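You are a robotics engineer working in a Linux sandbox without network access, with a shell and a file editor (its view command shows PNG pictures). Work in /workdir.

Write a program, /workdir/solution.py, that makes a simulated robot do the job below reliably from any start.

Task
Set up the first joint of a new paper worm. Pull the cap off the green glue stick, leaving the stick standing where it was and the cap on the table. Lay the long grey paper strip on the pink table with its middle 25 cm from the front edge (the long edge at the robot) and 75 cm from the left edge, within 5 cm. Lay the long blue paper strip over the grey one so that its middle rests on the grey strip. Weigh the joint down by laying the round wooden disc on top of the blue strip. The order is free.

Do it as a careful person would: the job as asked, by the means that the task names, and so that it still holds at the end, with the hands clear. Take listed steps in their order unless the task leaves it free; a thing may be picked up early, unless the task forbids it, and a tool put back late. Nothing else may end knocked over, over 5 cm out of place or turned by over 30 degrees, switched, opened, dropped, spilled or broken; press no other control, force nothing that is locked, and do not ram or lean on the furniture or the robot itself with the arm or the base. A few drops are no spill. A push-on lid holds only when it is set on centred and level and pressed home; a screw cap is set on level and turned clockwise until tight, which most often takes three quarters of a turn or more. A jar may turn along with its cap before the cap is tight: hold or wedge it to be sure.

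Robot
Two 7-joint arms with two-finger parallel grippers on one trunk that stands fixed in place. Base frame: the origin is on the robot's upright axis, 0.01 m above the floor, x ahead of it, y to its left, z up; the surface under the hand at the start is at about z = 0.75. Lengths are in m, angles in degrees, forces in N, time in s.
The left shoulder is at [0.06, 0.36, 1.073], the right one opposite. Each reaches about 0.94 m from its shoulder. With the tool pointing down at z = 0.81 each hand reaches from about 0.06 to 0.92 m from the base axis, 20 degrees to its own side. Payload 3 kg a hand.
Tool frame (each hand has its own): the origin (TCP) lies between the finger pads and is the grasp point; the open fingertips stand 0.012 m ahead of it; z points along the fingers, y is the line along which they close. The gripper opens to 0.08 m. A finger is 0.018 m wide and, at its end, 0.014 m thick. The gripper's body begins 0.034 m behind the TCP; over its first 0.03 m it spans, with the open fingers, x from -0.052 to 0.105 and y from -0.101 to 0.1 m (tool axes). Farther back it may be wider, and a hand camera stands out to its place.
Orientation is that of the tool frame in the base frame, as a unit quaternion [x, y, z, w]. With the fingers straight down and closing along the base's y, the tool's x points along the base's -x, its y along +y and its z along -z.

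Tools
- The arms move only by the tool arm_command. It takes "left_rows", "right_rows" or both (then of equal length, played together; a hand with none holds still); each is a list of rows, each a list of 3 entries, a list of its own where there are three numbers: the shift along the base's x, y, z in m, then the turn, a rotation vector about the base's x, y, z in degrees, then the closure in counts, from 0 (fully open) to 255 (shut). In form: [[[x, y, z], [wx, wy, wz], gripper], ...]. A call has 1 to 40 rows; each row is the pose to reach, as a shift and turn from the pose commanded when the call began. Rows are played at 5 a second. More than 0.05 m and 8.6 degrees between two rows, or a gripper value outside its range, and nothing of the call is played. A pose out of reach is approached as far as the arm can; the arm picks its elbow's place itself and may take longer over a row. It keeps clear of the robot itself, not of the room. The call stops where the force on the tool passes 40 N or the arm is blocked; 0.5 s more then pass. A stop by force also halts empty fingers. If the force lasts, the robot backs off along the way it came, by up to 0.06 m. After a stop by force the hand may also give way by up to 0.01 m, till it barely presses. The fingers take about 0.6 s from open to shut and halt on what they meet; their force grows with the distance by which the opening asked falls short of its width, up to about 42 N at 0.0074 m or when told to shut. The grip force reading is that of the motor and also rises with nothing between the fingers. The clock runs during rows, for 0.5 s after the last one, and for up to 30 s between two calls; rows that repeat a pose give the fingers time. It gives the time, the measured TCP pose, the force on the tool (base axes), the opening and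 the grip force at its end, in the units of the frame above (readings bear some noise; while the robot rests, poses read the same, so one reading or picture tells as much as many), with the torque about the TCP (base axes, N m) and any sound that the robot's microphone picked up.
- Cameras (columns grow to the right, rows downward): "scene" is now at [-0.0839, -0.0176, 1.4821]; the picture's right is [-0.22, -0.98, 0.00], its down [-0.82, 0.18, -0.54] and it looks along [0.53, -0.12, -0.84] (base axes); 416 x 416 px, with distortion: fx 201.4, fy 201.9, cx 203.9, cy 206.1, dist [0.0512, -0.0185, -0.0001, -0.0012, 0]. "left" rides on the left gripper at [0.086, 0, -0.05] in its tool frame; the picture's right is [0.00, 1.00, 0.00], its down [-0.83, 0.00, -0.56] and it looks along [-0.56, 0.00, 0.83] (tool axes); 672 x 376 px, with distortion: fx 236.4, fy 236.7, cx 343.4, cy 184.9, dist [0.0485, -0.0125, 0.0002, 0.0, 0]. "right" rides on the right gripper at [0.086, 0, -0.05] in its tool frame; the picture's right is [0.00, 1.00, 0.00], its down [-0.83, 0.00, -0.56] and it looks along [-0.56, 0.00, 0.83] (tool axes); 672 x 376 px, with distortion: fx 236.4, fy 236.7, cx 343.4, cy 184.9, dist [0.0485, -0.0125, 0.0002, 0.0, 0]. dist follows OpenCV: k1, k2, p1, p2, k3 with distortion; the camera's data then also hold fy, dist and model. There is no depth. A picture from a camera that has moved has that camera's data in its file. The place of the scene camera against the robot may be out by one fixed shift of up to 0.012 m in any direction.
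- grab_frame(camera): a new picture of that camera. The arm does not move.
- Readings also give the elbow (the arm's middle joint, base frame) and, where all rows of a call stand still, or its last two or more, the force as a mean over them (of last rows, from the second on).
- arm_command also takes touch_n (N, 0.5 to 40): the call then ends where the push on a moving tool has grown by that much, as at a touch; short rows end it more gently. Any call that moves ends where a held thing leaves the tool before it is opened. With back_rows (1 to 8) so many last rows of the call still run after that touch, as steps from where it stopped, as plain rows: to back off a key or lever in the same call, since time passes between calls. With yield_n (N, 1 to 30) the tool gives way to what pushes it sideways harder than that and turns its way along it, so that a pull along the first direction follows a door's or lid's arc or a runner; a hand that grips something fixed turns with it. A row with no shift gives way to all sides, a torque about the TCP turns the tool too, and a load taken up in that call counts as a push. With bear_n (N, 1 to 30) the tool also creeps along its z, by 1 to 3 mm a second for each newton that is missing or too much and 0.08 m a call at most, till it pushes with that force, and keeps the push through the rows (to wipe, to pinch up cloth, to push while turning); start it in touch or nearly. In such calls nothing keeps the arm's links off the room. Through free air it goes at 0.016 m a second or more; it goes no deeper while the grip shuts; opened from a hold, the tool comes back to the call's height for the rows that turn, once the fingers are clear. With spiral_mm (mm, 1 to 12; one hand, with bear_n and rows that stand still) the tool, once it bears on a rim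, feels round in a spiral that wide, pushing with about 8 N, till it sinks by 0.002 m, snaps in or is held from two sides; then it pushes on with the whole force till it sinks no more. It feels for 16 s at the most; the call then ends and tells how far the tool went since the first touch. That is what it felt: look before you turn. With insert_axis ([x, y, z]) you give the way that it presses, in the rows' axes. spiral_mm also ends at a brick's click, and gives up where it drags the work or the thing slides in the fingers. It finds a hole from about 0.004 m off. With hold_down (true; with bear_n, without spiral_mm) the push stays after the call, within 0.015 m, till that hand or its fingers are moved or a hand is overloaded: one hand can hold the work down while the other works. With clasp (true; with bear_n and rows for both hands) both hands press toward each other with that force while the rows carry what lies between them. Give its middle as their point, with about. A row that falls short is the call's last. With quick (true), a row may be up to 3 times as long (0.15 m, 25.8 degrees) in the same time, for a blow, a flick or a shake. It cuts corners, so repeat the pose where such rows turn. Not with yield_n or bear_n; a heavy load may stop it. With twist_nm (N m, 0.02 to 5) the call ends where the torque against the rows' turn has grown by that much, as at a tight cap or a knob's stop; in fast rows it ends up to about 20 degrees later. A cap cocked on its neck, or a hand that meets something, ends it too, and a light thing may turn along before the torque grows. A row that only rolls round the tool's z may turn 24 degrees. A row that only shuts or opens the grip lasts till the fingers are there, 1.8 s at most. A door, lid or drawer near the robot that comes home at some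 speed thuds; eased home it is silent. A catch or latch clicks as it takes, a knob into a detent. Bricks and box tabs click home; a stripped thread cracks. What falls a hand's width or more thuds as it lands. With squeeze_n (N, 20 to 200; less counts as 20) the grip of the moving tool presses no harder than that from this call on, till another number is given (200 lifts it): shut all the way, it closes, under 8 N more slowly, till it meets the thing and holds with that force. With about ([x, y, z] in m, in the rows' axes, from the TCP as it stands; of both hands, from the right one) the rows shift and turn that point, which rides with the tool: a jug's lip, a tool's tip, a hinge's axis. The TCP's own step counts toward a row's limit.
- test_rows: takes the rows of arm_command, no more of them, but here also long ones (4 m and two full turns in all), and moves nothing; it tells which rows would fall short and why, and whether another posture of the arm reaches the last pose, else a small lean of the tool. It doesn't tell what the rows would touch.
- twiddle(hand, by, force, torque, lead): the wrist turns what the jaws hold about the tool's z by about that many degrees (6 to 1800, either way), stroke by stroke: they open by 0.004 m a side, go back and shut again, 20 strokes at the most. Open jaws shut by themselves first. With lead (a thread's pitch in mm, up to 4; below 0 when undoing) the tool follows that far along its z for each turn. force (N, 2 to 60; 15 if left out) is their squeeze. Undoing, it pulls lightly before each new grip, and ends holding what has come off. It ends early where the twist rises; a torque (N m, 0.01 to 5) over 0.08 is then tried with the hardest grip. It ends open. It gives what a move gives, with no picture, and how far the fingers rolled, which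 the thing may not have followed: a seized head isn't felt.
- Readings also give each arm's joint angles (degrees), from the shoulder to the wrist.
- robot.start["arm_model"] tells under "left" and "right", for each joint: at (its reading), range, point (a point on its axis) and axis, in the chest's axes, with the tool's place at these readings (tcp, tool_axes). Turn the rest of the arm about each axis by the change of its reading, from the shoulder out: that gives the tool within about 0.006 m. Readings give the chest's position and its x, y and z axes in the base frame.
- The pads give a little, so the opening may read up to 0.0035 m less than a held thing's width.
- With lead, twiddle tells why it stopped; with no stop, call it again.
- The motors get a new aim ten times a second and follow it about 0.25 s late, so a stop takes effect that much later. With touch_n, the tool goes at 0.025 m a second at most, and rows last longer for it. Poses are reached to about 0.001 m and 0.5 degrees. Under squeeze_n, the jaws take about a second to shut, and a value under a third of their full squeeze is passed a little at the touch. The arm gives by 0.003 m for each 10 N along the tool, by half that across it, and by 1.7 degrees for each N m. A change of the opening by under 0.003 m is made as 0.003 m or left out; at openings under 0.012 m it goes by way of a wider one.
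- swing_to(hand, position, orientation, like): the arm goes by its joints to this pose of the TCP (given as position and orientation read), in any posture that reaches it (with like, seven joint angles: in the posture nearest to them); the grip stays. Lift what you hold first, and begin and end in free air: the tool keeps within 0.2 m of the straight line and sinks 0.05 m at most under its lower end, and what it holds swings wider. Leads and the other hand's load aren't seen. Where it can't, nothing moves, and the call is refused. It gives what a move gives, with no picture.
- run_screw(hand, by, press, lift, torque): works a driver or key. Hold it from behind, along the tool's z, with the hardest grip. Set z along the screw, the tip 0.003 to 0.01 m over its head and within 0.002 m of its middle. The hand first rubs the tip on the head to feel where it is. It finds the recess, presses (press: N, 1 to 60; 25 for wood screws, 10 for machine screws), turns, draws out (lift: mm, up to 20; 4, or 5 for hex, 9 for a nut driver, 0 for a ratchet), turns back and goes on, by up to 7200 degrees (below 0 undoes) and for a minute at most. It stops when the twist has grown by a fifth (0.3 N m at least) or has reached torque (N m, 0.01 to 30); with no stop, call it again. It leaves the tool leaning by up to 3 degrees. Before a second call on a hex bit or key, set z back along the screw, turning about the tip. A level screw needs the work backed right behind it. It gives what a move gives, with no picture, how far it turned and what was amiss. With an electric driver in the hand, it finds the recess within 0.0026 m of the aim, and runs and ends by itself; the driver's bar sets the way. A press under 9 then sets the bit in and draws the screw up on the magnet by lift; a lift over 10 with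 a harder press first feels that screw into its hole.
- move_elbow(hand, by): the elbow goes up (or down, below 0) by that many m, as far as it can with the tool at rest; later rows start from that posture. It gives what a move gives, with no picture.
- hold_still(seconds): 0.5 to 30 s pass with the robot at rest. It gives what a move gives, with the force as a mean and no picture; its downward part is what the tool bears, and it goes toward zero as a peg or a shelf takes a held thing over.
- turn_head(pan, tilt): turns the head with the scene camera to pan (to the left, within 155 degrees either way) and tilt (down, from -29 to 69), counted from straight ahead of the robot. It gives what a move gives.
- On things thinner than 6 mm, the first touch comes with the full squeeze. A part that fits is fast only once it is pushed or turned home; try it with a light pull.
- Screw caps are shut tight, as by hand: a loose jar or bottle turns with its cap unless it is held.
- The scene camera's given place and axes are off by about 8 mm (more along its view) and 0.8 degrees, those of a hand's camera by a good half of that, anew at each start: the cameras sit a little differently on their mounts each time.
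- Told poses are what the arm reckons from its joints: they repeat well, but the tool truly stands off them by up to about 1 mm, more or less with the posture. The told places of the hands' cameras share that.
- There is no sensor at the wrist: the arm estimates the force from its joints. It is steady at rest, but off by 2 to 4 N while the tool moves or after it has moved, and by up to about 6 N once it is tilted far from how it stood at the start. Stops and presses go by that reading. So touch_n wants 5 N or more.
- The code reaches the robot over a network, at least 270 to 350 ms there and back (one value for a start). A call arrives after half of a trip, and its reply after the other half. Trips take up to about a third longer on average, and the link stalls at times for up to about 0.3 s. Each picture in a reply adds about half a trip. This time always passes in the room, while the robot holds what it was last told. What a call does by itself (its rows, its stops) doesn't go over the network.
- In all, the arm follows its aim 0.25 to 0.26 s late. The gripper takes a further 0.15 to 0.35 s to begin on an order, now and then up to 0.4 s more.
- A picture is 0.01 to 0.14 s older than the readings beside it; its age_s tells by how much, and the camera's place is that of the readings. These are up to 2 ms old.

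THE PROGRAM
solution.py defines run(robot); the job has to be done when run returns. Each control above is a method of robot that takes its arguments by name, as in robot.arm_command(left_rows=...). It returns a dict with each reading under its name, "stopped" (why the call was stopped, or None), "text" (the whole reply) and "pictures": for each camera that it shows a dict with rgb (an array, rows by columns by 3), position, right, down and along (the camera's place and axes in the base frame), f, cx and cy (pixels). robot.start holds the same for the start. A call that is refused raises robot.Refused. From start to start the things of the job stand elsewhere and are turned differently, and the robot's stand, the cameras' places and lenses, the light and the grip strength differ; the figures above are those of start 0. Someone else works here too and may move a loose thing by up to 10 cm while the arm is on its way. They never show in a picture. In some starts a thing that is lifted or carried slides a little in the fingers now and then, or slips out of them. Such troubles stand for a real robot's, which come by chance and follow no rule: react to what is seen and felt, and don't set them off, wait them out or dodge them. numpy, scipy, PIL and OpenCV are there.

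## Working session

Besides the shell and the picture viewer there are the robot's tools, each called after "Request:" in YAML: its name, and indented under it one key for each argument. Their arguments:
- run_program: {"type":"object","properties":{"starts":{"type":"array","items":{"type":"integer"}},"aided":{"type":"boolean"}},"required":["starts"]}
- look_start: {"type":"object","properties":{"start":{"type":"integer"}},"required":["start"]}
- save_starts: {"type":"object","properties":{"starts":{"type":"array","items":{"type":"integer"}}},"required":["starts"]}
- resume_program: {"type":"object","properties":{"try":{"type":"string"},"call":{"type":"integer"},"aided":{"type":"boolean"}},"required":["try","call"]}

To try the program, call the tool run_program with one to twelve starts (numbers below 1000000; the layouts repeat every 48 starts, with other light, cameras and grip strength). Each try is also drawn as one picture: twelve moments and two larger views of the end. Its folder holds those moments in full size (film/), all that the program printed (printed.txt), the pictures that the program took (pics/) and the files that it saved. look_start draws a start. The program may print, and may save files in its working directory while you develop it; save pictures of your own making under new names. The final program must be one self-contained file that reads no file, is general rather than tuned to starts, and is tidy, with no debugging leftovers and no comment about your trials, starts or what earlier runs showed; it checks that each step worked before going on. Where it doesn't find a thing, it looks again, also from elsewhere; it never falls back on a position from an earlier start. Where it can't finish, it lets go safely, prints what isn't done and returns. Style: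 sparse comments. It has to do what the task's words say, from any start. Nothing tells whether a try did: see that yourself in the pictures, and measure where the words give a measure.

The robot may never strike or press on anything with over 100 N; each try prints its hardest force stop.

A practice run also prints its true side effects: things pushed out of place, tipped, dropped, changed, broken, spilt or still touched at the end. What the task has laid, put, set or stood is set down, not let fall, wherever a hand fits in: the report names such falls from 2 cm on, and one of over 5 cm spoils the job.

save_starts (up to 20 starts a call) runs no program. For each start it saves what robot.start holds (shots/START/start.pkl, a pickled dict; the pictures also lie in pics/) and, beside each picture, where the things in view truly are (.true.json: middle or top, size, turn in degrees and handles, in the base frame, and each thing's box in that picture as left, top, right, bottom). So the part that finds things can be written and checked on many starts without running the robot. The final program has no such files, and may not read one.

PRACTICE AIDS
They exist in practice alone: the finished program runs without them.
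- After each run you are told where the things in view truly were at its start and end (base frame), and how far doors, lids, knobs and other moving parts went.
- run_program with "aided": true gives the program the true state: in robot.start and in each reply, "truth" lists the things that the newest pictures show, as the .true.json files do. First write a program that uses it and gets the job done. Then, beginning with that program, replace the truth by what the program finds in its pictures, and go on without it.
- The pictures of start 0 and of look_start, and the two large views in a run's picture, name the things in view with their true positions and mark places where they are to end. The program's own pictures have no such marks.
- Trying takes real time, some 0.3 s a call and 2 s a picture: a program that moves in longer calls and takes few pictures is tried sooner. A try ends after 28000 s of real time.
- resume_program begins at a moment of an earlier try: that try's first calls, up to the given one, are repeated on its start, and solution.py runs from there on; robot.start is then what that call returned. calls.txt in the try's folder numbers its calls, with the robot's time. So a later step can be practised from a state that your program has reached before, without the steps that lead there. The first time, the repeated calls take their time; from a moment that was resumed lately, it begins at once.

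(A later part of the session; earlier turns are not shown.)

```bash
cd /workdir && cat dev/p2_job.py && cat dev/p9_dev.py && cat dev/build.sh
```

```text
# ---------------------------------------------------------------- free room

def strip_ends(strip):
    return strip[:2] + np.outer([-1, 1], heading(strip[2])) * STRIP_LENGTH / 2


def in_strip(strip, xy):
    """Coordinates along and across a strip, from its middle."""
    return (xy - strip[:2]) @ heading(strip[2]), (xy - strip[:2]) @ heading(strip[2] + 90)


def placed(shape, poses):
    """Centres of a shape's circles (ahead, aside, radius) at the poses (x, y, yaw)."""
    poses = np.asarray(poses, float)[..., None, :]
    return poses[..., :2] + shape[:, :1] * heading(poses[..., 2]) + shape[:, 1:2] * heading(poses[..., 2] + 90)


def strip_shape(aside=0.0):
    return np.array([(0, aside + y, 0.017) for y in np.linspace(-0.138, 0.138, 17)])


def along_route(route, count=16):
    route = np.asarray(route, float)
    share = np.linspace(0, 1, count)[:, None]
    legs = route[..., :-1, None, :] * (1 - share) + route[..., 1:, None, :] * share
    return legs.reshape(route.shape[:-2] + (-1, 3))


class Table:
    """The table top with its loose things, and the room between them."""

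    def __init__(self, views, z):
        edges = find_edges(views, z)
        if edges is None:
            raise Trouble("the table's edges are not in sight")
        self.z = z
        self.corner, self.back, self.right = edges
        self.goal = self.corner + FROM_FRONT * self.back + FROM_LEFT * self.right
        self.grid = Grid((0.05, -0.95), (1.25, 1.05), 0.004)
        self.things = {}
        for name in ("grey", "blue", "disc"):
            found = [(self.find(view, name), view) for view in views]
            found = [(length(lifted(at[:2], z) - view.origin), at) for at, view in found if at is not None]
            if found:
                self.things[name] = min(found, key=lambda pair: pair[0])[1]

        # a place is free if any camera sees bare table through it
        xy = self.grid.xy
        low, high = (np.max([view.sample(view.table, lifted(xy, z + h)) for view in views], axis=0) > 0.5
                     for h in (0, 0.032))
        low |= self.things_gap(xy, self.things) < 0.012
        low = morph(low, cv2.MORPH_CLOSE, 1) & self.holds(xy, 0)
        high = morph(high | low | ((xy - self.corner) @ self.back < 0.05), cv2.MORPH_CLOSE, 1)
        self.low, self.high = self.grid.distance(low), self.grid.distance(high)

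    def holds(self, xy, margin=0.02):
        depth, side = (xy - self.corner) @ self.back, (xy - self.corner) @ self.right
        return (depth > -margin) & (depth < WORK_DEPTH) & (side > 0) & (side < TABLE_WIDTH)

    def find(self, view, name):
        if name == "disc":
            return find_disc(view, self.z, self.holds)
        return find_strip(view, name, self.z, self.holds)

    def things_gap(self, xy, names):
        gap = np.ones(xy.shape[:-1])
        for name in set(names) & set(self.things):
            at = self.things[name]
            if name == "disc":
                gap = np.minimum(gap, length(xy - at) - DISC_RADIUS)
            else:
                outside = np.abs(np.stack(in_strip(at, xy), -1)) - [STRIP_LENGTH / 2, STRIP_WIDTH[name] / 2]
                gap = np.minimum(gap, length(np.maximum(outside, 0)))
        return gap

    def floor_gap(self, shape, poses, avoid=("grey", "blue", "disc")):
        """Clearance of a shape on the table top."""
        xy = placed(shape, poses)
        return (np.minimum(self.grid.read(self.low, xy), self.things_gap(xy, avoid)) - shape[:, 2]).min(-1)

    def air_gap(self, shape, poses):
        """Clearance of a shape from the things that stand tall."""
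        return (self.grid.read(self.high, placed(shape, poses)) - shape[:, 2]).min(-1)

    def route(self, start, end, shape=None, avoid=()):
        """A short way for a low hand, and what it slides, that keeps its distance; or None."""
        random = np.random.default_rng(0)

        def rate(routes):
            poses = along_route(routes)
            gap = self.air_gap(HAND_SHAPE, poses)
            if shape is not None:
                gap = np.minimum(gap, self.floor_gap(shape, poses, avoid))
            steps = length(np.diff(poses, axis=1) * [1, 1, 0.002])
            least = min(0.004, gap[0, 0] - 0.003, gap[0, -1] - 0.003)
            cost = (steps * (1 + (np.maximum(0.035 - gap[:, 1:], 0) / 0.01) ** 2)).sum(1)
            return cost + 100 * (gap.min(1) < least)

        best = np.linspace(start, end, 4)
        for spread in (0.1, 0.06, 0.03, 0.015):
            routes = np.repeat(best[None], 300, axis=0)
            routes[1:, 1:3] += random.normal(size=(299, 2, 3)) * [spread, spread, 250 * spread]
            cost = rate(routes)
            best = routes[cost.argmin()]
        return best if cost.min() < 100 else None

    def spots(self, near, yaw):
        """Poses all over the table, nearest first."""
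        xy = self.grid.xy[::3, ::3].reshape(-1, 2)
        xy = xy[self.holds(xy)]
        return lifted(xy[np.argsort(length(xy - near))], yaw)


# ---------------------------------------------------------------- arms

class Arm:
    """One arm; its poses are (x, y, z, yaw, pitch) as in tool_axes."""

    def __init__(self, robot, name):
        self.robot, self.name = robot, name
        self.side = 1 if name == "left" else -1
        self.shoulder = np.array([0.06, 0.36 * self.side])
        self.reply = robot.start
        self.camera_shift = np.zeros(3)
        self.closure = self.counts(self.opening)
        self.aim = self.measured()
        self.pose = np.append(self.aim[0], [bearing(self.aim[1][:, 0]) % 360, 90])

    @staticmethod
    def counts(opening):
        return int(np.clip(round(255 * (1 - opening / OPEN)), 0, 255))

    @property
    def opening(self):
        return self.reply[self.name + "_opening"]

    @property
    def height(self):
        return self.reply[self.name + "_position"][2]

    def measured(self):
        return (np.array(self.reply[self.name + "_position"]),
                Rotation.from_quat(self.reply[self.name + "_orientation"]).as_matrix())

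    def stretch(self, xy):
        return length(np.asarray(xy)[..., :2] - self.shoulder)

    def easy_yaw(self, xy):
        return 180 + bearing(xy[:2] - self.shoulder) - 20 * self.side

    def rows(self, poses):
        position, axes = self.aim
        turns = [Rotation.from_matrix(tool_axes(*p[3:]) @ axes.T).as_rotvec(degrees=True) for p in poses]
        return {self.name + "_rows": [[(p[:3] - position).tolist(), turn.tolist(), self.closure]
                                      for p, turn in zip(poses, turns)]}

    def steps(self, poses, step, turn):
        path = [self.pose]
        for pose in np.array(poses, float):
            change = pose - path[-1]
            count = int(np.ceil(max(length(change[:3]) / step, length(change[3:]) / turn, 0.5)))
            path += list(np.linspace(path[-1], pose, count + 1)[1:])
        return path[1:]

    def reaches(self, *poses):
        try:
            reply = self.robot.test_rows(**self.rows(self.steps(poses, 0.15, 30)))
        except self.robot.Refused:
            return False
        return "every row is in reach" in reply["text"]

    def play(self, *poses, step=0.04, turn=8.0, **options):
        """Go through the poses; returns why the arm stopped early, or None."""
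        path = self.steps(poses, step, turn)
        for first in range(0, len(path), 40):
            part = path[first:first + 40]
            self.reply = self.robot.arm_command(**self.rows(part), **options)
            stopped = self.reply["stopped"]
            position, axes = self.measured()
            if stopped:
                line = np.array(self.steps(part, 0.0003, 0.5))
                errors = length(line[:, :3] - position) + [0.01 * np.abs(tool_axes(*p[3:]) - axes).max() for p in line]
                self.pose = line[errors.argmin()]
            else:
                self.pose = part[-1]
            self.aim = self.pose[:3], tool_axes(*self.pose[3:])
            if "the measured one" in self.reply["text"] or (stopped and "row's line" not in stopped):
                self.pose, self.aim = np.append(position, self.pose[3:]), (position, axes)
            if stopped:
                return stopped
        return None

    def go(self, *poses, **options):
        stopped = self.play(*poses, **options)
        if stopped or length(self.measured()[0] - np.array(poses[-1][:3])) > 0.012:
            raise Trouble(f"the {self.name} hand did not arrive ({stopped or 'out of reach'})")

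    def at_height(self, z):
        return np.array([*self.pose[:2], z, *self.pose[3:]])

    def feel_down(self, lowest):
        """Sink until something is felt, no lower than given; tells whether it was."""
        return self.play(self.at_height(lowest), step=0.003, touch_n=6) is not None

    def grip(self, opening, force=200):
        self.closure = self.counts(opening)
        self.play(*[self.pose] * (3 if opening == 0 else 2), squeeze_n=force)
        return self.opening

    def snapshot(self):
        reply = self.robot.grab_frame(camera=self.name)
        if self.name + "_position" in reply:
            self.reply = reply
        return reply["pictures"][self.name], self.measured(), self.opening

    def view(self, snapshot=None):
        picture, pose, opening = snapshot or self.snapshot()
        view = View(picture, self.camera_shift)
        view.hide_fingers(*pose, opening)
        return view


# ---------------------------------------------------------------- the job

class Job:
    def __init__(self, robot):
        self.robot = robot
        self.arms = self.left, self.right = Arm(robot, "left"), Arm(robot, "right")
        self.z = ROUGH_TABLE_Z
        self.table = self.views = self.stick = self.entry = None
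        self.blue_on_top = self.uncapped = self.cap_down = False

    @property
    def things(self):
        return self.table.things

    # getting about

    def way_to(self, arm, pose):
        safe = self.z + TRAVEL_HEIGHT
        way = [arm.at_height(safe)] if arm.pose[2] < safe - 0.005 else []
        if pose[2] < safe - 0.005:
            way.append((*pose[:2], safe, *pose[3:]))
        return way + [pose]

    def park(self, arm):
        middle = self.table.goal[1] if self.table else 0
        pose = (0.33, middle + 0.42 * arm.side, self.z + 0.28, 180, 90)
        if length(arm.pose[:3] - pose[:3]) > 0.03:
            arm.go(*self.way_to(arm, pose))

    def hover(self, arm, pose):
        self.park(self.right if arm is self.left else self.left)
        arm.closure = 0
        arm.go(*self.way_to(arm, (*pose[:2], self.z + TRAVEL_HEIGHT, pose[2], 90)))

    def nearer_arm(self, *places):
        return min(self.arms, key=lambda arm: max(arm.stretch(xy) for xy in places))

    def let_go(self):
        """Open the hands and lift them clear; what they hold is put down first."""
        for arm in self.arms:
            try:
                if arm.closure == 255 and arm.opening > 0.01:
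                    arm.feel_down(self.z + TIP)
                if arm.closure:
                    arm.grip(OPEN)
                if arm.pose[2] < self.z + TRAVEL_HEIGHT:
                    arm.play(arm.at_height(self.z + TRAVEL_HEIGHT), step=0.02)
            except self.robot.Refused as refusal:
                print("could not lift the hand:", refusal)

    # looking

    def tour(self, turn):
        """Pictures from all round; each turn takes them from other places."""
        change = np.array([(0, 0, 0, 0, 0), (-0.04, -0.06, 0.04, -14, 0), (0.04, 0.04, 0.02, 12, -4)][turn % 3])
        shots = []
        for side, pose in SURVEY:
            arm = self.left if side == "left" else self.right
            other = self.right if arm is self.left else self.left
            if length(other.pose[:2] - pose[:2]) < 0.3 and self.table:
                self.park(other)
            arm.closure = 0
            arm.play(*self.way_to(arm, pose + change), pose + change)
            shots.append((arm, arm.snapshot()))
        return shots

    def survey(self, shots=(), needed=("grey", "blue", "disc"), turn=0):
        shots, missing = list(shots), "the table"
        for attempt in range(3):
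            if attempt or not shots:
                shots += self.tour(turn + attempt)
            self.views = [arm.view(shot) for arm, shot in shots]
            try:
                self.table = Table(self.views, self.z)
            except Trouble:
                continue
            missing = ", ".join(name for name in needed if name not in self.things)
            if not missing:
                return shots
        raise Trouble("not found: " + missing)

    def calibrate(self):
        """Feel the table's height and find how each hand camera sits."""
        heights = []
        for arm in self.arms:
            spots = self.table.spots(self.table.goal + [-0.08, 0.2 * arm.side], 180)
            roomy = (self.table.floor_gap(FINGER_SHAPE, spots) > 0.06) & (self.table.air_gap(HAND_SHAPE, spots) > 0.06)
            roomy &= (spots[:, 1] - self.table.goal[1]) * arm.side > 0.15
            if not roomy.any():
                raise Trouble("no bare place to feel the table")
            for spot in spots[roomy][:300:100]:
                arm.go(*self.way_to(arm, (*spot[:2], ROUGH_TABLE_Z + 0.07, 180, 90)))
                picture, pose, _ = arm.snapshot()
                shift = camera_shift(View(picture), *pose)
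                if shift is not None:
                    arm.camera_shift = shift
                    break
            for _ in range(4):
                before = arm.height
                if not arm.feel_down(ROUGH_TABLE_Z - 0.04):
                    raise Trouble("the table was not felt")
                if before - arm.height < 0.002:
                    break
            heights.append(arm.height - TIP)
            arm.go(arm.at_height(arm.height + TRAVEL_HEIGHT))
        self.z = min(np.mean(heights), min(heights) + 0.001)

    def look(self, arm, *names):
        """Measure the named things afresh and note others that have moved; tells whether any has."""
        moved = False
        for rise in (0, 0.09):
            if rise:
                arm.go(arm.at_height(arm.pose[2] + rise))
            view, wanted, names = arm.view(), names, []
            for name, before in self.things.items():
                at = self.table.find(view, name)
                if at is None:
                    names += [name] * (name in wanted)
                    continue
                shifted = length(at[:2] - before[:2]) > 0.02
                moved |= shifted
                if shifted or name in wanted:
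                    self.things[name] = at
            if not names:
                return moved
        raise Trouble("lost sight of: " + ", ".join(names))

    # the strips

    def hold_on_strip(self, name, goal):
        """The arm, its first and last pose and the strip's shape in it, to slide a strip to a goal."""
        strip = self.things[name]
        goal = np.append(goal[:2], nearest_turn(goal[2], strip[2]))
< truncated lines 358-457 >
...things["blue"][:2]) < 0.009

    def plan_joint(self):
        """Where the grey strip goes, where the blue one waits off its end, and their ways there."""
        grey, blue = self.things["grey"], self.things["blue"]
        settled = self.grey_laid()
        middle = grey[:2] if settled else self.table.goal
        options = []
        for angle in grey[2] + np.arange(0, 360, 6):
            stays = settled and abs(nearest_turn(angle - grey[2], 0)) < 1
            wait = np.append(middle + RUN_UP * heading(angle), angle + 90)
            run = along_route([(*wait[:2], angle), (*middle, angle)])
            arm = self.nearer_arm(wait, middle)
            hand = run + [0, 0, nearest_turn(angle, arm.easy_yaw(wait)) - angle]
            gap = min(self.table.floor_gap(strip_shape(), run, ()).min(), self.table.air_gap(HAND_SHAPE, hand).min(),
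                      1 if stays else self.table.floor_gap(strip_shape(), (*middle, angle + 90), ["blue"]))
            turns = abs(nearest_turn(angle - grey[2], 0)) + abs(nearest_turn(wait[2] - blue[2], 0))
            cost = (length(wait[:2] - blue[:2]) + 0.001 * turns + 8 * max(0.035 - gap, 0) - stays
                    + 5 * max(arm.stretch(wait) - EASY_REACH, 0))
            if gap > 0.006 and arm.stretch(wait) < FULL_REACH:
                options.append((cost, stays, np.append(middle, angle), wait, Slide(arm, run[[0, -1]], strip_shape())))
        for _, stays, goal, wait, run in sorted(options, key=lambda option: option[0])[:12]:
            slides = [] if stays else [self.plan_slide("grey", goal, ["blue"])]
            self.things["grey"] = goal
            slides += [self.plan_slide("blue", wait, ["grey"]), run]
            self.things["grey"] = grey
            if all(slides):
                swept = [placed(slide.shape, along_route(slide.route)).reshape(-1, 2) for slide in slides]
                return None if stays else goal, wait, np.vstack(swept)
        raise Trouble("no room to cross the strips")

    def advance_joint(self):
        """Take the next step toward the weighted joint."""
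        grey = self.things["grey"]
        if self.grey_laid() and self.blue_laid():
            return self.move_disc(None)
        if self.lined_up():
            run = along_route([(*self.things["blue"][:2], grey[2]), grey])
            swept = placed(strip_shape(), run).reshape(-1, 2)
            if length(swept - self.things["disc"]).min() < 0.055:
                return self.clear_disc(swept)
            if self.grey_laid():
                return self.bridge()
            return self.slide("grey", np.append(self.table.goal, grey[2]), ["disc"])
        goal, wait, swept = self.plan_joint()
        if length(swept - self.things["disc"]).min() < 0.062:
            return self.clear_disc(swept)
        if goal is not None:
            return self.slide("grey", goal, ["blue", "disc"])
        return self.slide("blue", wait, ["grey", "disc"])

    # the disc

    def clear_disc(self, swept):
        """Move the disc out of the strips' way."""
        disc = self.things["disc"]
        spots = self.table.spots(disc, 180)
        spots = spots[(self.table.floor_gap(POINT_SHAPE, spots, ["grey", "blue"]) > 0.07)
                      & (self.table.air_gap(POINT_SHAPE, spots) > 0.14)
                      & (self.nearer_arm(disc).stretch(spots) < EASY_REACH - 0.05)]
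        for spot in spots:
            if length(swept - spot[:2]).min() > 0.1:
                return self.move_disc(spot[:2])
        raise Trouble("no place for the disc to wait")

    def grasp_yaw(self, arm, xy, yaws):
        """Of the given yaws, the one that leaves the open hand most room."""
        poses = np.column_stack([np.tile(xy, (len(yaws), 1)), yaws])
        air = self.table.air_gap(HAND_SHAPE, poses)
        floor = self.table.floor_gap(FINGER_SHAPE, poses, ["grey", "blue"])
        merit = 3 * np.minimum(air, 0.025) + np.minimum(floor, 0.015) - 6e-5 * np.abs(yaws - arm.easy_yaw(xy))
        if air[merit.argmax()] < 0.002:
            raise Trouble("no room for the hand")
        return yaws[merit.argmax()]

    def move_disc(self, spot):
        """Lay the disc on the given spot, or with none on the middle of the blue strip."""
        disc = self.things["disc"]
        arm = self.nearer_arm(disc, self.things["blue"] if spot is None else spot)
        yaws = arm.easy_yaw(disc) + np.arange(-130, 131, 5)
        self.hover(arm, (*disc, self.grasp_yaw(arm, disc, yaws)))
        if self.look(arm, "disc"):
            return
        disc, blue = self.things["disc"], self.things["blue"]
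        yaw = self.grasp_yaw(arm, disc, yaws)
        if spot is None:
            spot = blue[:2]
            last_yaw = nearest_turn(blue[2] + 45, np.clip(yaw, *(arm.easy_yaw(spot) + np.array([-40, 40]))), 90)
        else:
            last_yaw = np.clip(yaw, *(arm.easy_yaw(spot) + np.array([-80, 80])))
        route = self.table.route((*disc, yaw), (*spot, last_yaw))
        if route is None:
            raise Trouble("no free way for the disc")

        low, carry = self.z + TIP, self.z + TIP + CARRY_HEIGHT
        above = (*disc, carry, yaw, 90)
        arm.go((*disc, self.z + TRAVEL_HEIGHT, yaw, 90), above, above, step=0.03)
        seen = self.table.find(arm.view(), "disc")
        if seen is None or length(seen - disc) > 0.008:
            raise Trouble("the disc is not between the fingers")
        arm.go((*seen, carry - 0.005, yaw, 90))
        felt = arm.feel_down(low - 0.004)
        if arm.height > low + 0.004:
            raise Trouble("the fingers did not get down beside the disc")
        arm.go(arm.at_height((arm.height if felt else low) + 0.0006))
        if abs(arm.grip(0, 30) - 2 * DISC_RADIUS) > 0.006:
            raise Trouble("the disc was not caught")
        arm.go(arm.at_height(carry), step=0.005)
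        arm.go(*[(x, y, carry, angle, 90) for x, y, angle in route[1:]], step=0.02, turn=6)
        if arm.opening < 1.6 * DISC_RADIUS:
            raise Trouble("the disc slipped out")
        arm.feel_down(low - 0.003)
        arm.grip(OPEN - 0.008)
        self.rise(arm)
        self.look(arm, *(self.things if length(spot - blue[:2]) < 0.01 else ["disc"]))

    # the glue stick

    def stick_poses(self, yaw, lean):
        """Poses that hold the body (right hand) and the cap (left hand) from opposite sides."""
        body = np.array([*(self.stick - 0.002 * heading(yaw)), self.z + 0.048, yaw, 20])
        cap = np.array([*self.stick, self.z + CAP_GRIP_HEIGHT, yaw, 90 + lean])
        return body, cap

    @staticmethod
    def beside(pose, away, up):
        return pose + [*(away * heading(pose[3])), up, 0, 0]

    def plan_pull(self):
        for lean in (45, 52):
            for yaw in (110, 100, 120, 90, 130, 80, 140, 70):
                body, cap = self.stick_poses(yaw, lean)
                if (self.table.air_gap(PULL_SHAPE, (*self.stick, yaw)) > 0.005
                        and self.right.reaches(self.beside(body, -0.06, 0.1), self.beside(body, -0.05, 0.02), body)
                        and self.left.reaches(self.beside(cap, 0.06, 0.07), self.beside(cap, -0.005, 0))):
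                    return yaw, lean
        raise Trouble("the glue stick is not within reach of both hands")

    def cap_spot(self, yaw):
        spots = self.table.spots(self.stick + 0.11 * heading(yaw), yaw)
        good = ((self.table.floor_gap(CAP_SHAPE, spots) > 0.015) & (self.table.air_gap(LEANING_SHAPE, spots) > 0.015)
                & ((spots[:, :2] - self.stick) @ heading(yaw) > 0.08) & (self.left.stretch(spots) < FULL_REACH + 0.04))
        if not good.any():
            raise Trouble("no place for the cap")
        return spots[good][0, :2]

    def uncap(self):
        left, right = self.arms
        self.stick = find_stick(self.views, self.table.grid, self.z, self.table.holds)
        if self.stick is None:
            raise Trouble("not found: the glue stick")
        for arm in self.arms:
            self.park(arm)
        yaw, lean = self.plan_pull()
        spot = self.cap_spot(yaw)
        left.closure = right.closure = Arm.counts(0.06)
        for away, up in ((-0.06, 0.1), (-0.045, 0.02)):
            pose = self.beside(self.stick_poses(yaw, lean)[0], away, up)
            right.go(pose, pose, step=0.03)
            seen = fit_cap(right.view(), self.stick, self.z + CAPPED_HEIGHT)
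            if seen is None:
                raise Trouble("the capped glue stick is not where it was")
            self.stick = seen
        body, cap = self.stick_poses(yaw, lean)
        try:
            right.go(self.beside(body, -0.03, 0), body, step=0.008)
            if abs(right.grip(0) - 2 * STICK_RADIUS) > 0.005:
                raise Trouble("the glue stick was not caught")
            left.go(self.beside(cap, 0.07, 0.07), self.beside(cap, 0.04, 0))
            left.go(cap, step=0.008)
            self.pull(cap)
            self.set_cap_down(spot, yaw)
        finally:
            if length(left.pose[:2] - self.stick) < 0.06:
                if not self.uncapped:
                    left.grip(0.06)
                left.play(self.beside(left.pose, 0.07, 0), step=0.015)
            self.release_stick(body)

    def pull(self, cap):
        left = self.left
        if abs(left.grip(0) - 2 * CAP_RADIUS) > 0.005:
            raise Trouble("the cap was not caught")
        stopped = left.play(self.beside(cap, 0, 0.03), step=0.002)
        view = left.view()
        below = left.measured()[0] + np.append(STICK_RADIUS * heading(cap[3]), 0) - np.outer((0.019, 0.021, 0.023), UP)
        followed = view.sample(view.coloured("green"), below[None]).mean() > 0.5
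        if left.opening > 0.015 and (stopped or followed):
            left.play(cap, step=0.003, touch_n=25)
            raise Trouble("the cap did not come off")
        if left.opening < 0.015:
            left.grip(0.06)
            left.go(self.beside(left.pose, 0.07, 0), step=0.015)
            self.uncapped = fit_cap(self.right.view(), self.stick, self.z + CAPPED_HEIGHT) is None
            raise Trouble("the cap slipped out")
        self.uncapped = True

    def set_cap_down(self, spot, yaw):
        """Stand the cap on the table; the hand is tipped just enough for its camera to clear."""
        left = self.left
        tip = np.radians(left.pose[4] - CAP_DOWN_PITCH)
        under = (CAP_GRIP_HEIGHT - CAPPED_HEIGHT + CAP_HEIGHT) * np.cos(tip) + CAP_RADIUS * np.sin(tip)
        down = np.array([*spot, self.z + under + 0.0005, yaw, CAP_DOWN_PITCH])
        left.go(self.beside(left.pose, 0.05, 0), self.beside(down, 0, 0.05), self.beside(down, 0, 0.01),
                step=0.02, squeeze_n=20)
        if left.opening < 0.015:
            raise Trouble("the cap slipped out")
        left.feel_down(down[2])
        left.grip(0.03)
        left.grip(0.05)
        self.rise(left)
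        self.cap_down = True

    def release_stick(self, body):
        right = self.right
        if right.closure == 255 and right.opening > 0.015:
            right.feel_down(body[2] - 0.012)
        right.grip(0.03)
        right.grip(0.06)
        right.go(self.beside(right.pose, -0.03, 0.004), self.beside(body, -0.05, 0.02), step=0.01)
        right.go(self.beside(body, -0.06, 0.1))

    # the whole

    def open_points(self):
        known = self.table is not None and len(self.things) == 3
        checks = {"the cap is off the glue stick": self.uncapped,
                  "the cap is on the table": self.cap_down,
                  "the grey strip is in its place": known and self.grey_laid(),
                  "the blue strip's middle is on the grey one": known and self.blue_laid(),
                  "the disc is on the joint": known and self.disc_laid()}
        return [point for point, done in checks.items() if not done]

    def joint_done(self):
        return self.grey_laid() and self.blue_laid() and self.disc_laid()

    def persist(self, step, done, tries):
        """Repeat a step until it is done, looking round afresh after any trouble."""
        troubles = 0
        for _ in range(4 * tries):
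            if done() or troubles == tries:
                return
            try:
                step()
            except (Trouble, self.robot.Refused) as trouble:
                print("trouble:", trouble)
                self.let_go()
                self.survey(turn=troubles)
                troubles += 1

    def work(self):
        shots = self.survey(needed=())
        self.calibrate()
        self.survey(shots)
        self.persist(self.advance_joint, self.joint_done, 6)
        self.persist(self.uncap, lambda: self.uncapped, 4)
        self.survey()
        self.persist(self.advance_joint, self.joint_done, 3)


def run(robot):
    job = Job(robot)
    try:
        job.work()
    except (Trouble, robot.Refused) as trouble:
        print("giving up:", trouble)
    finally:
        job.let_go()
    undone = job.open_points()
    print("not done: " + "; ".join(undone) if undone else "done")


# ---- dev wrapper
_run = run
class _Spy:
    def __init__(s, r):
        s.r = r; s.start = r.start; s.Refused = r.Refused; s.f = open('log.txt', 'w'); s.n = 0; s.last = {}; s.calls = []
    def __getattr__(s, n):
        def call(**k):
            import traceback
            o = getattr(s.r, n)(**k); s.n += 1
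            h = 'left' if 'left_rows' in k or k.get('camera') == 'left' else 'right'
            st = '/'.join(f.name for f in traceback.extract_stack()[:-1] if f.filename.endswith('solution.py') and f.name not in ('run', 'work', 'persist', 'play', 'advance_joint'))
            print(s.n, o.get('time_s'), st, h[0], o.get(h + '_position'), o.get(h + '_contact_force'), o.get(h + '_opening'), (o.get('stopped') or '')[:70], o['text'][:200] if n == 'test_rows' else '', file=s.f)
            s.calls.append((n, k, o))
            for t in o.get('truth', []):
                nm = t['name']
                if nm == 'paper strip':
                    c = np.array(t['own_corners']); nm = 'grey' if np.sort(length(c - np.roll(c, 1, 0)))[:2].sum() > 0.055 else 'blue'
                elif nm not in ('wooden disc', 'glue cap', 'glue stick'): continue
                v = np.array([*t['centre'], t.get('top_z', 0)])
                if nm not in s.last or length(v - s.last[nm]) > 0.0025:
                    s.last[nm] = v; print('      TRUE', nm, t['centre'], t.get('top_z', t.get('tilt')), file=s.f)
            s.f.flush()
            return o
        return call
def run(robot):
    import pickle, builtins
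    spy = _Spy(robot)
    def p(*a, **k):
        builtins.print(*a, **k)
        if 'file' not in k: builtins.print('  >>', *a, file=spy.f)
    globals()['print'] = p
    try: _run(spy)
    finally: pickle.dump((robot.start, spy.calls), open('calls.pkl', 'wb'))
cd /workdir; if [ "$1" = final ]; then cat dev/p1_view.py dev/p2_job.py > solution.py; else cat dev/p1_view.py dev/p2_job.py dev/p9_dev.py $1 > solution.py; fi; python3 -m py_compile solution.py
```

```bash
cd /workdir && sed -n 352,462p dev/p2_job.py
```

```text
    # the strips

    def hold_on_strip(self, name, goal):
        """The arm, its first and last pose and the strip's shape in it, to slide a strip to a goal."""
        strip = self.things[name]
        goal = np.append(goal[:2], nearest_turn(goal[2], strip[2]))
        others = [other for other in self.things if other != name]
        options = []
        for arm in self.arms:
            for offset in np.linspace(-0.085, 0.085, 11):
                poses = np.array([[*(at[:2] + offset * heading(at[2])), at[2] - 90] for at in (strip, goal)])
                flips = round((arm.easy_yaw(poses.mean(0)) - poses[:, 2].mean()) / 180)
                poses[:, 2] += 180 * flips
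                stretch = arm.stretch(poses).max()
                gap = min(self.table.air_gap(HAND_SHAPE, poses).min(),
                          self.table.floor_gap(FINGER_SHAPE, poses[0], others))
                cost = abs(offset) + 0.3 * stretch + 5 * max(stretch - EASY_REACH, 0) + 5 * max(0.025 - gap, 0)
                if stretch < FULL_REACH and gap > 0.003:
                    options.append((cost, arm, *poses, strip_shape(offset if flips % 2 else -offset)))
        return min(options, key=lambda option: option[0])[1:] if options else None

    def plan_slide(self, name, goal, avoid):
        hold = self.hold_on_strip(name, goal)
        if hold is None:
            return None
        arm, start, end, shape = hold
        route = self.table.route(start, end, shape, avoid)
        return None if route is None else Slide(arm, route, shape)

    def press(self, arm, name, pose):
        """Set both open fingertips on a strip and bear on it lightly."""
        above = (*pose[:2], self.z + TIP + 0.012, pose[2], 90)
        arm.go((*pose[:2], self.z + TRAVEL_HEIGHT, pose[2], 90), above, above, step=0.03)
        under = pose[:2] + np.outer(np.linspace(-0.025, 0.025, 9), heading(pose[2] + 90))
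        view = arm.view()
        if view.sample(view.coloured(name) | ~view.table, lifted(under, self.z)[None]).mean() < 0.8:
            raise Trouble(f"the {name} strip is not under the fingers")
        for _ in range(2):
            if arm.feel_down(self.z + TIP - 0.008) and arm.height < self.z + TIP + 0.0035:
                arm.go(arm.at_height(arm.height - PRESS_DEPTH), step=0.002)
                return
        raise Trouble(f"the fingers did not come down on the {name} strip")

    def drag(self, arm, route, step):
        arm.go(*[(x, y, arm.pose[2], yaw, 90) for x, y, yaw in route], step=step, turn=4)

    def rise(self, arm):
        arm.go(arm.at_height(arm.height + 0.012), step=0.006)
        arm.go(arm.at_height(self.z + TRAVEL_HEIGHT))

    def slide(self, name, goal, avoid):
        for looked in (False, True):
            plan = self.plan_slide(name, goal, avoid)
            if plan is None:
                raise Trouble(f"no free way for the {name} strip")
            if not looked or length(plan.arm.pose[:2] - plan.route[0, :2]) > 0.05:
                self.hover(plan.arm, plan.route[0])
                if self.look(plan.arm, name):
                    return
        self.press(plan.arm, name, plan.route[0])
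        self.drag(plan.arm, plan.route[1:], 0.015)
        self.rise(plan.arm)
        self.look(plan.arm, name)

    def bridge(self):
        """Arch the blue strip, run it along the grey one and let it down on the middle."""
        arm = self.nearer_arm(self.things["blue"], self.things["grey"])

        def hold():
            blue = self.things["blue"]
            return np.append(blue[:2], nearest_turn(blue[2] + 90, yaw))

        yaw = arm.easy_yaw(self.things["blue"])
        yaw = hold()[2]
        self.hover(arm, hold())
        if self.look(arm, "blue", "grey") or not self.lined_up():
            return
        grey, start = self.things["grey"], hold()
        yaw = nearest_turn(grey[2], start[2])
        self.press(arm, "blue", start)
        self.drag(arm, [(*(grey[:2] + in_strip(grey, start[:2])[0] * heading(grey[2])), yaw)], 0.005)
        arm.grip(ARCH_OPENING)
        view = arm.view()
        if view.sample(view.coloured("blue"), lifted([[arm.pose[:2] - 0.005 * heading(yaw)]], self.z + 0.014)) < 0.5:
            raise Trouble("the blue strip did not arch")
        self.drag(arm, [(*grey[:2], yaw)], 0.01)
        arm.grip(OPEN)
        self.rise(arm)
        self.look(arm, "blue", "grey")

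    def lined_up(self):
        """Whether the blue strip lies square to the grey one, on it or just off its end."""
        grey, blue = self.things["grey"], self.things["blue"]
        along, across = in_strip(grey, blue[:2])
        square = abs(nearest_turn(blue[2] - grey[2], 90) - 90) < 15
        return square and abs(along) < RUN_UP + 0.025 and abs(across) < (0.02 if abs(along) > 0.168 else 0.011)

    def grey_laid(self):
        return length(self.things["grey"][:2] - self.table.goal) < 0.025

    def blue_laid(self):
        along, across = in_strip(self.things["grey"], self.things["blue"][:2])
        return abs(along) < 0.04 and abs(across) < 0.011

    def disc_laid(self):
        return length(self.things["disc"] - self.things["blue"][:2]) < 0.009

    def plan_joint(self):
        """Where the grey strip goes, where the blue one waits off its end, and their ways there."""
        grey, blue = self.things["grey"], self.things["blue"]
        settled = self.grey_laid()
```

```bash
cd /workdir && ls runs/011_start1 && cut -c1-200 runs/011_start1/log.txt | grep -v snapshot | head -260
```

```text
calls.pkl
calls.txt
film
film.png
log.txt
pics
printed.txt
solution.py
1 3.3 survey/tour l [0.4205, 0.3006, 1.1] [-0.6, -1.5, -0.6] 0.08  
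      TRUE glue stick [0.661, -0.274, 0.809] 0
      TRUE grey [0.795, 0.169, 0.767] 0.77
      TRUE blue [0.722, -0.104, 0.767] 0.767
      TRUE wooden disc [0.305, -0.159, 0.769] 0
      TRUE glue cap [0.661, -0.274, 0.84] 0
3 5.9 survey/tour r [0.3793, -0.1799, 1.0999] [1.4, -1.0, 2.6] 0.08  
5 9.4 survey/tour r [0.5799, -0.4204, 1.0498] [2.0, -1.4, 2.0] 0.08  
7 13.5 survey/tour l [0.52, 0.1703, 1.0998] [0.5, -2.8, 0.0] 0.08  
9 17.3 calibrate/go l [0.4215, 0.2872, 0.8202] [-0.6, -1.7, -0.7] 0.08  
11 21.8 calibrate/feel_down l [0.4219, 0.2862, 0.7783] [-0.2, -1.1, -0.4] 0.08 stopped in row 16 (left hand): the force on the tool passed its limit  
12 23.2 calibrate/feel_down l [0.4219, 0.2862, 0.7781] [-0.9, -0.9, 0.3] 0.08 stopped in row 2 (left hand): the force on the tool changed by as much 
13 24.9 calibrate/go l [0.4214, 0.2861, 0.9182] [0.7, -1.5, -0.5] 0.08  
14 28.6 calibrate/go r [0.4212, -0.1101, 0.8205] [-0.5, -0.3, 2.0] 0.08  
16 33.1 calibrate/feel_down r [0.4214, -0.1101, 0.7784] [0.6, -1.6, 3.5] 0.08 stopped in row 16 (right hand): the force on the tool changed by as mu 
17 34.5 calibrate/feel_down r [0.4213, -0.1102, 0.7784] [1.5, -1.6, 3.8] 0.08 stopped in row 2 (right hand): the force on the tool changed by as muc 
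18 36.1 calibrate/go r [0.4218, -0.1097, 0.9186] [1.2, -1.4, 0.2] 0.08  
19 39.4 slide/hover/park/go r [0.3295, -0.3679, 1.0463] [1.9, 0.5, -0.5] 0.08  
20 43.3 slide/hover/go l [0.7597, 0.1821, 0.9069] [-1.5, -1.7, -0.9] 0.08  
22 46.1 slide/press/go l [0.7643, 0.1856, 0.7907] [-0.3, -2.1, 0.6] 0.08  
24 48.9 slide/press/feel_down l [0.7646, 0.1856, 0.7787] [-0.4, -1.5, 0.2] 0.08 stopped in row 7 (left hand): the force on the tool changed by as much 
25 50.4 slide/press/go l [0.7647, 0.1855, 0.7786] [-1.0, -1.2, 8.4] 0.08  
26 55.5 slide/drag/go l [0.4893, 0.0715, 0.7789] [2.6, -1.2, 10.9] 0.08  
      TRUE grey [0.516, 0.048, 0.767] 0.769
27 56.9 slide/rise/go l [0.4872, 0.0713, 0.7906] [0.4, -2.0, -0.5] 0.08  
28 58.4 slide/rise/go l [0.487, 0.0712, 0.9056] [1.3, -0.7, -2.2] 0.08  
30 63.3 slide/hover/park/go l [0.3298, 0.4725, 1.0461] [-0.2, -2.2, -1.2] 0.08  
31 66.5 slide/hover/go r [0.7075, -0.1116, 0.9063] [0.5, -1.7, 2.0] 0.08  
33 69.3 slide/press/go r [0.7057, -0.1126, 0.7901] [0.8, -0.2, 1.7] 0.08  
35 72.0 slide/press/feel_down r [0.7058, -0.1128, 0.7791] [1.4, -0.4, 2.2] 0.08 stopped in row 6 (right hand): the force on the tool changed by as muc 
36 73.4 slide/press/go r [0.7062, -0.1126, 0.7787] [0.6, -1.6, 10.1] 0.08  
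37 75.5 slide/drag/go r [0.659, -0.0673, 0.7788] [2.7, -3.2, 9.4] 0.08  
      TRUE blue [0.673, -0.055, 0.767] 0.768
38 76.9 slide/rise/go r [0.6574, -0.0671, 0.7904] [1.0, -0.1, -0.6] 0.08  
39 78.4 slide/rise/go r [0.6576, -0.0675, 0.9065] [2.3, 0.0, 1.2] 0.08  
41 80.0 bridge/hover/go r [0.666, -0.0525, 0.9059] [0.3, -2.2, 0.3] 0.08  
43 82.0 bridge/look/go r [0.6662, -0.053, 0.9955] [2.0, -0.9, -0.4] 0.08  
  >> trouble: lost sight of: grey
45 86.0 survey/tour l [0.4195, 0.2993, 1.1] [-0.1, -0.9, -0.8] 0.08  
47 89.4 survey/tour r [0.3792, -0.18, 1.0996] [2.9, -1.2, 2.4] 0.08  
49 93.0 survey/tour r [0.5796, -0.4208, 1.0499] [0.6, -1.1, 3.1] 0.08  
51 97.0 survey/tour l [0.5196, 0.1695, 1.099] [-0.1, -1.2, -1.0] 0.08  
53 101.4 bridge/hover/park/go l [0.33, 0.4702, 1.0457] [-0.7, -1.3, 0.3] 0.08  
54 104.5 bridge/hover/go r [0.6666, -0.0529, 0.9064] [0.7, -0.5, 0.5] 0.08  
56 106.5 bridge/look/go r [0.6658, -0.0535, 0.9959] [0.8, 0.2, 1.6] 0.08  
  >> trouble: lost sight of: grey
58 110.1 survey/tour l [0.38, 0.2393, 1.1399] [0.0, -2.3, -1.1] 0.08  
60 114.0 survey/tour r [0.3397, -0.2401, 1.1401] [3.1, -0.6, 1.6] 0.08  
62 117.5 survey/tour r [0.5393, -0.4806, 1.0895] [1.3, 0.0, 2.6] 0.08  
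64 122.2 survey/tour l [0.4797, 0.1102, 1.1399] [0.7, -1.1, -1.4] 0.08  
66 127.0 bridge/hover/park/go l [0.3298, 0.4719, 1.0463] [0.2, -1.2, -1.0] 0.08  
67 130.5 bridge/hover/go r [0.6665, -0.0534, 0.9064] [1.1, -0.5, 2.6] 0.08  
69 132.5 bridge/look/go r [0.6664, -0.0535, 0.9955] [1.6, -0.1, 0.2] 0.08  
  >> trouble: lost sight of: grey
71 137.5 survey/tour l [0.4598, 0.3404, 1.1202] [0.3, -1.1, -0.4] 0.08  
73 140.7 survey/tour r [0.4192, -0.1403, 1.1201] [0.5, -0.1, 2.3] 0.08  
75 144.4 survey/tour r [0.6197, -0.3806, 1.0694] [1.6, -0.9, 1.9] 0.08  
77 148.4 survey/tour l [0.5601, 0.2104, 1.12] [0.1, -0.7, 0.0] 0.08  
79 152.3 bridge/hover/park/go l [0.3295, 0.4708, 1.0457] [0.4, -1.5, -0.9] 0.08  
80 155.1 bridge/hover/go r [0.6685, -0.0519, 0.9067] [0.7, -1.2, 1.6] 0.08  
82 157.2 bridge/look/go r [0.668, -0.0516, 0.996] [1.0, 0.0, 2.0] 0.08  
  >> trouble: lost sight of: grey
84 161.2 survey/tour l [0.419, 0.3, 1.0998] [-0.1, -0.9, -0.3] 0.08  
86 164.6 survey/tour r [0.3794, -0.1803, 1.0999] [2.7, 0.3, 0.3] 0.08  
88 168.1 survey/tour r [0.5795, -0.4207, 1.0498] [1.1, 0.0, 3.0] 0.08  
90 172.1 survey/tour l [0.5198, 0.1701, 1.0996] [0.0, -0.8, -1.1] 0.08  
92 176.0 bridge/hover/park/go l [0.3287, 0.4704, 1.0457] [0.5, -1.6, -1.3] 0.08  
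93 179.4 bridge/hover/go r [0.6664, -0.0534, 0.9064] [1.2, -0.5, 0.9] 0.08  
95 181.6 bridge/look/go r [0.6658, -0.0545, 0.9961] [0.8, -0.5, 1.4] 0.08  
  >> trouble: lost sight of: grey
97 185.1 survey/tour l [0.38, 0.2401, 1.1395] [0.5, -1.2, -0.5] 0.08  
99 189.0 survey/tour r [0.34, -0.2404, 1.14] [0.7, 0.2, 0.5] 0.08  
101 192.8 survey/tour r [0.5398, -0.4801, 1.0898] [1.1, -1.5, 3.4] 0.08  
103 196.8 survey/tour l [0.4793, 0.1102, 1.14] [0.8, -2.0, -0.8] 0.08  
105 201.0 bridge/hover/park/go l [0.3292, 0.4717, 1.0453] [-0.6, -1.7, -1.2] 0.08  
106 204.5 bridge/hover/go r [0.6657, -0.0537, 0.9066] [0.6, -0.4, 1.2] 0.08  
108 206.5 bridge/look/go r [0.6651, -0.054, 0.9962] [1.8, -0.7, 1.5] 0.08  
  >> trouble: lost sight of: grey
110 210.9 survey/tour l [0.4593, 0.3401, 1.1197] [-0.2, -0.7, 0.2] 0.08  
112 214.1 survey/tour r [0.4197, -0.1404, 1.1199] [1.4, 0.0, 1.5] 0.08  
114 217.8 survey/tour r [0.6195, -0.3804, 1.0696] [1.0, 0.9, 2.1] 0.08  
116 221.8 survey/tour l [0.5593, 0.21, 1.12] [0.2, -1.3, -0.5] 0.08  
  >> trouble: not found: the glue stick
118 226.1 survey/tour l [0.4194, 0.2996, 1.0995] [1.3, -1.0, -0.3] 0.08  
120 229.5 survey/tour r [0.379, -0.1797, 1.0999] [2.1, -1.6, 1.8] 0.08  
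122 233.2 survey/tour r [0.5795, -0.42, 1.0496] [1.1, -0.6, 2.5] 0.08  
124 237.1 survey/tour l [0.5193, 0.1698, 1.1003] [0.4, -1.5, -1.6] 0.08  
126 240.9 uncap/park/go l [0.3293, 0.4706, 1.0463] [0.4, -1.5, -0.8] 0.08  
127 244.1 uncap/park/go r [0.3298, -0.3696, 1.0463] [1.6, -1.3, 1.7] 0.08  
  >> trouble: the glue stick is not within reach of both hands
128 247.2 survey/tour l [0.3798, 0.2395, 1.1397] [0.0, -1.6, -1.0] 0.08  
130 249.6 survey/tour r [0.3392, -0.2396, 1.1398] [2.1, -0.4, 0.4] 0.08  
132 253.3 survey/tour r [0.5397, -0.4804, 1.0903] [0.0, -0.8, 2.2] 0.08  
134 257.4 survey/tour l [0.4793, 0.1101, 1.1398] [1.6, -1.4, -0.4] 0.08  
136 262.5 uncap/park/go l [0.3301, 0.4715, 1.0457] [-0.3, -2.4, -0.5] 0.08  
137 266.1 uncap/park/go r [0.3296, -0.3679, 1.0458] [1.5, -1.3, 0.7] 0.08  
138 None uncap/plan_pull/reaches r None None None  every row is in reach
139 None uncap/plan_pull/reaches l None None None  every row is in reach
140 270.5 uncap/go r [0.6884, -0.328, 0.9143] [0.6, -1.2, 2.9] 0.0601  
142 272.7 uncap/go r [0.6824, -0.3113, 0.834] [1.8, -1.7, 4.0] 0.0601  
144 275.8 uncap/go r [0.6598, -0.2721, 0.8141] [0.5, -1.1, 3.6] 0.0601  
145 277.9 uncap/grip r [0.6599, -0.2721, 0.8142] [0.6, -1.0, 3.8] 0.0216  
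146 283.1 uncap/go l [0.6395, -0.2363, 0.8434] [-0.2, -0.7, -0.4] 0.0601  
147 286.0 uncap/go l [0.6587, -0.2703, 0.8427] [0.7, -1.9, -1.3] 0.0601  
148 288.0 uncap/pull/grip l [0.6594, -0.2703, 0.843] [0.6, -1.6, -1.5] 0.023  
149 292.1 uncap/pull l [0.6589, -0.2705, 0.8731] [0.4, -1.6, -0.6] 0.023  
      TRUE glue cap [0.66, -0.274, 0.871] 0
151 295.7 uncap/set_cap_down/go l [0.5537, -0.2303, 0.7939] [-0.1, -0.6, -1.2] 0.0233  
      TRUE glue cap [0.555, -0.233, 0.791] 13
152 297.3 uncap/set_cap_down/feel_down l [0.5532, -0.2298, 0.7842] [-0.1, -1.8, -1.4] 0.0233  
      TRUE glue cap [0.555, -0.233, 0.781] 13
153 298.8 uncap/set_cap_down/grip l [0.5532, -0.2298, 0.7839] [-0.3, -1.8, -1.4] 0.0303  
      TRUE glue cap [0.553, -0.23, 0.778] 0
154 300.5 uncap/set_cap_down/grip l [0.5532, -0.2298, 0.7839] [-0.2, -1.9, -1.3] 0.0503  
155 301.8 uncap/set_cap_down/rise/go l [0.5534, -0.2297, 0.7963] [-0.2, -1.5, -0.9] 0.0503  
156 303.2 uncap/set_cap_down/rise/go l [0.553, -0.2297, 0.9059] [-0.3, -1.8, -0.5] 0.0503  
157 304.6 uncap/release_stick/feel_down r [0.66, -0.2721, 0.8142] [0.6, -2.2, 3.2] 0.0216 stopped in row 2 (right hand): the force on the tool changed by as muc 
158 306.3 uncap/release_stick/grip r [0.6599, -0.272, 0.8142] [0.6, -2.1, 2.3] 0.0306  
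159 307.9 uncap/release_stick/grip r [0.66, -0.272, 0.8142] [0.6, -2.0, 2.3] 0.0595  
160 310.2 uncap/release_stick/go r [0.6844, -0.3154, 0.8343] [0.0, 0.5, 1.7] 0.0595  
161 311.7 uncap/release_stick/go r [0.6903, -0.3242, 0.9141] [2.1, -1.0, 1.8] 0.0595  
162 316.7 survey/tour l [0.4188, 0.3004, 1.0989] [0.0, -1.4, -0.7] 0.08  
164 320.5 survey/tour r [0.3795, -0.1801, 1.1005] [0.9, -0.9, 1.0] 0.0796  
166 324.1 survey/tour r [0.5792, -0.4202, 1.0497] [0.8, 0.3, 2.5] 0.0796  
168 328.1 survey/tour l [0.5191, 0.1699, 1.0999] [0.1, -2.4, 0.4] 0.08  
170 331.7 bridge/hover/park/go l [0.329, 0.4708, 1.0453] [0.8, -1.5, -0.5] 0.08  
171 334.8 bridge/hover/go r [0.6658, -0.0541, 0.9062] [1.1, -1.9, 0.9] 0.0796  
173 336.8 bridge/look/go r [0.6665, -0.0544, 0.9961] [2.5, -0.9, 1.6] 0.0796  
  >> trouble: lost sight of: grey
175 340.8 survey/tour l [0.4193, 0.3001, 1.0994] [-0.6, 0.0, -2.0] 0.08  
177 344.1 survey/tour r [0.3795, -0.1803, 1.1] [3.3, -0.9, 1.4] 0.0796  
179 347.8 survey/tour r [0.5793, -0.4208, 1.0499] [1.4, -1.1, 2.5] 0.0796  
181 351.9 survey/tour l [0.5192, 0.1702, 1.0993] [-0.1, -1.4, -0.8] 0.08  
183 355.5 bridge/hover/park/go l [0.329, 0.4705, 1.0452] [0.5, -1.8, -0.1] 0.08  
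184 358.6 bridge/hover/go r [0.6658, -0.0537, 0.9063] [0.5, -1.1, 2.3] 0.0796  
186 360.6 bridge/look/go r [0.6665, -0.0543, 0.9964] [1.9, -1.8, -0.2] 0.0796  
  >> trouble: lost sight of: grey
188 364.3 survey/tour l [0.3791, 0.2399, 1.1394] [1.0, -2.2, -0.5] 0.08  
190 368.1 survey/tour r [0.3393, -0.2408, 1.1404] [2.7, 0.0, 2.2] 0.0796  
192 371.8 survey/tour r [0.5398, -0.4808, 1.0899] [1.8, -0.8, 2.5] 0.0796  
194 375.8 survey/tour l [0.4799, 0.1102, 1.1395] [0.2, -1.0, -0.7] 0.08  
196 380.6 bridge/hover/park/go l [0.3303, 0.4707, 1.0455] [1.0, -1.4, -0.5] 0.08  
197 384.2 bridge/hover/go r [0.6655, -0.0526, 0.9062] [1.2, -1.1, 2.0] 0.0796  
199 386.3 bridge/look/go r [0.6658, -0.0544, 0.9962] [1.6, -1.5, 1.4] 0.0796  
  >> trouble: lost sight of: grey
201 391.2 survey/tour l [0.4592, 0.3402, 1.1194] [-0.8, -2.2, 0.4] 0.08  
203 394.4 survey/tour r [0.42, -0.1403, 1.1198] [3.3, 0.0, 1.3] 0.0796  
205 398.1 survey/tour r [0.62, -0.3808, 1.07] [-0.1, -1.9, 2.6] 0.0796  
207 402.1 survey/tour l [0.5594, 0.2098, 1.1197] [0.1, -1.3, -0.2] 0.08  
  >> not done: the blue strip's middle is on the grey one; the disc is on the joint
```

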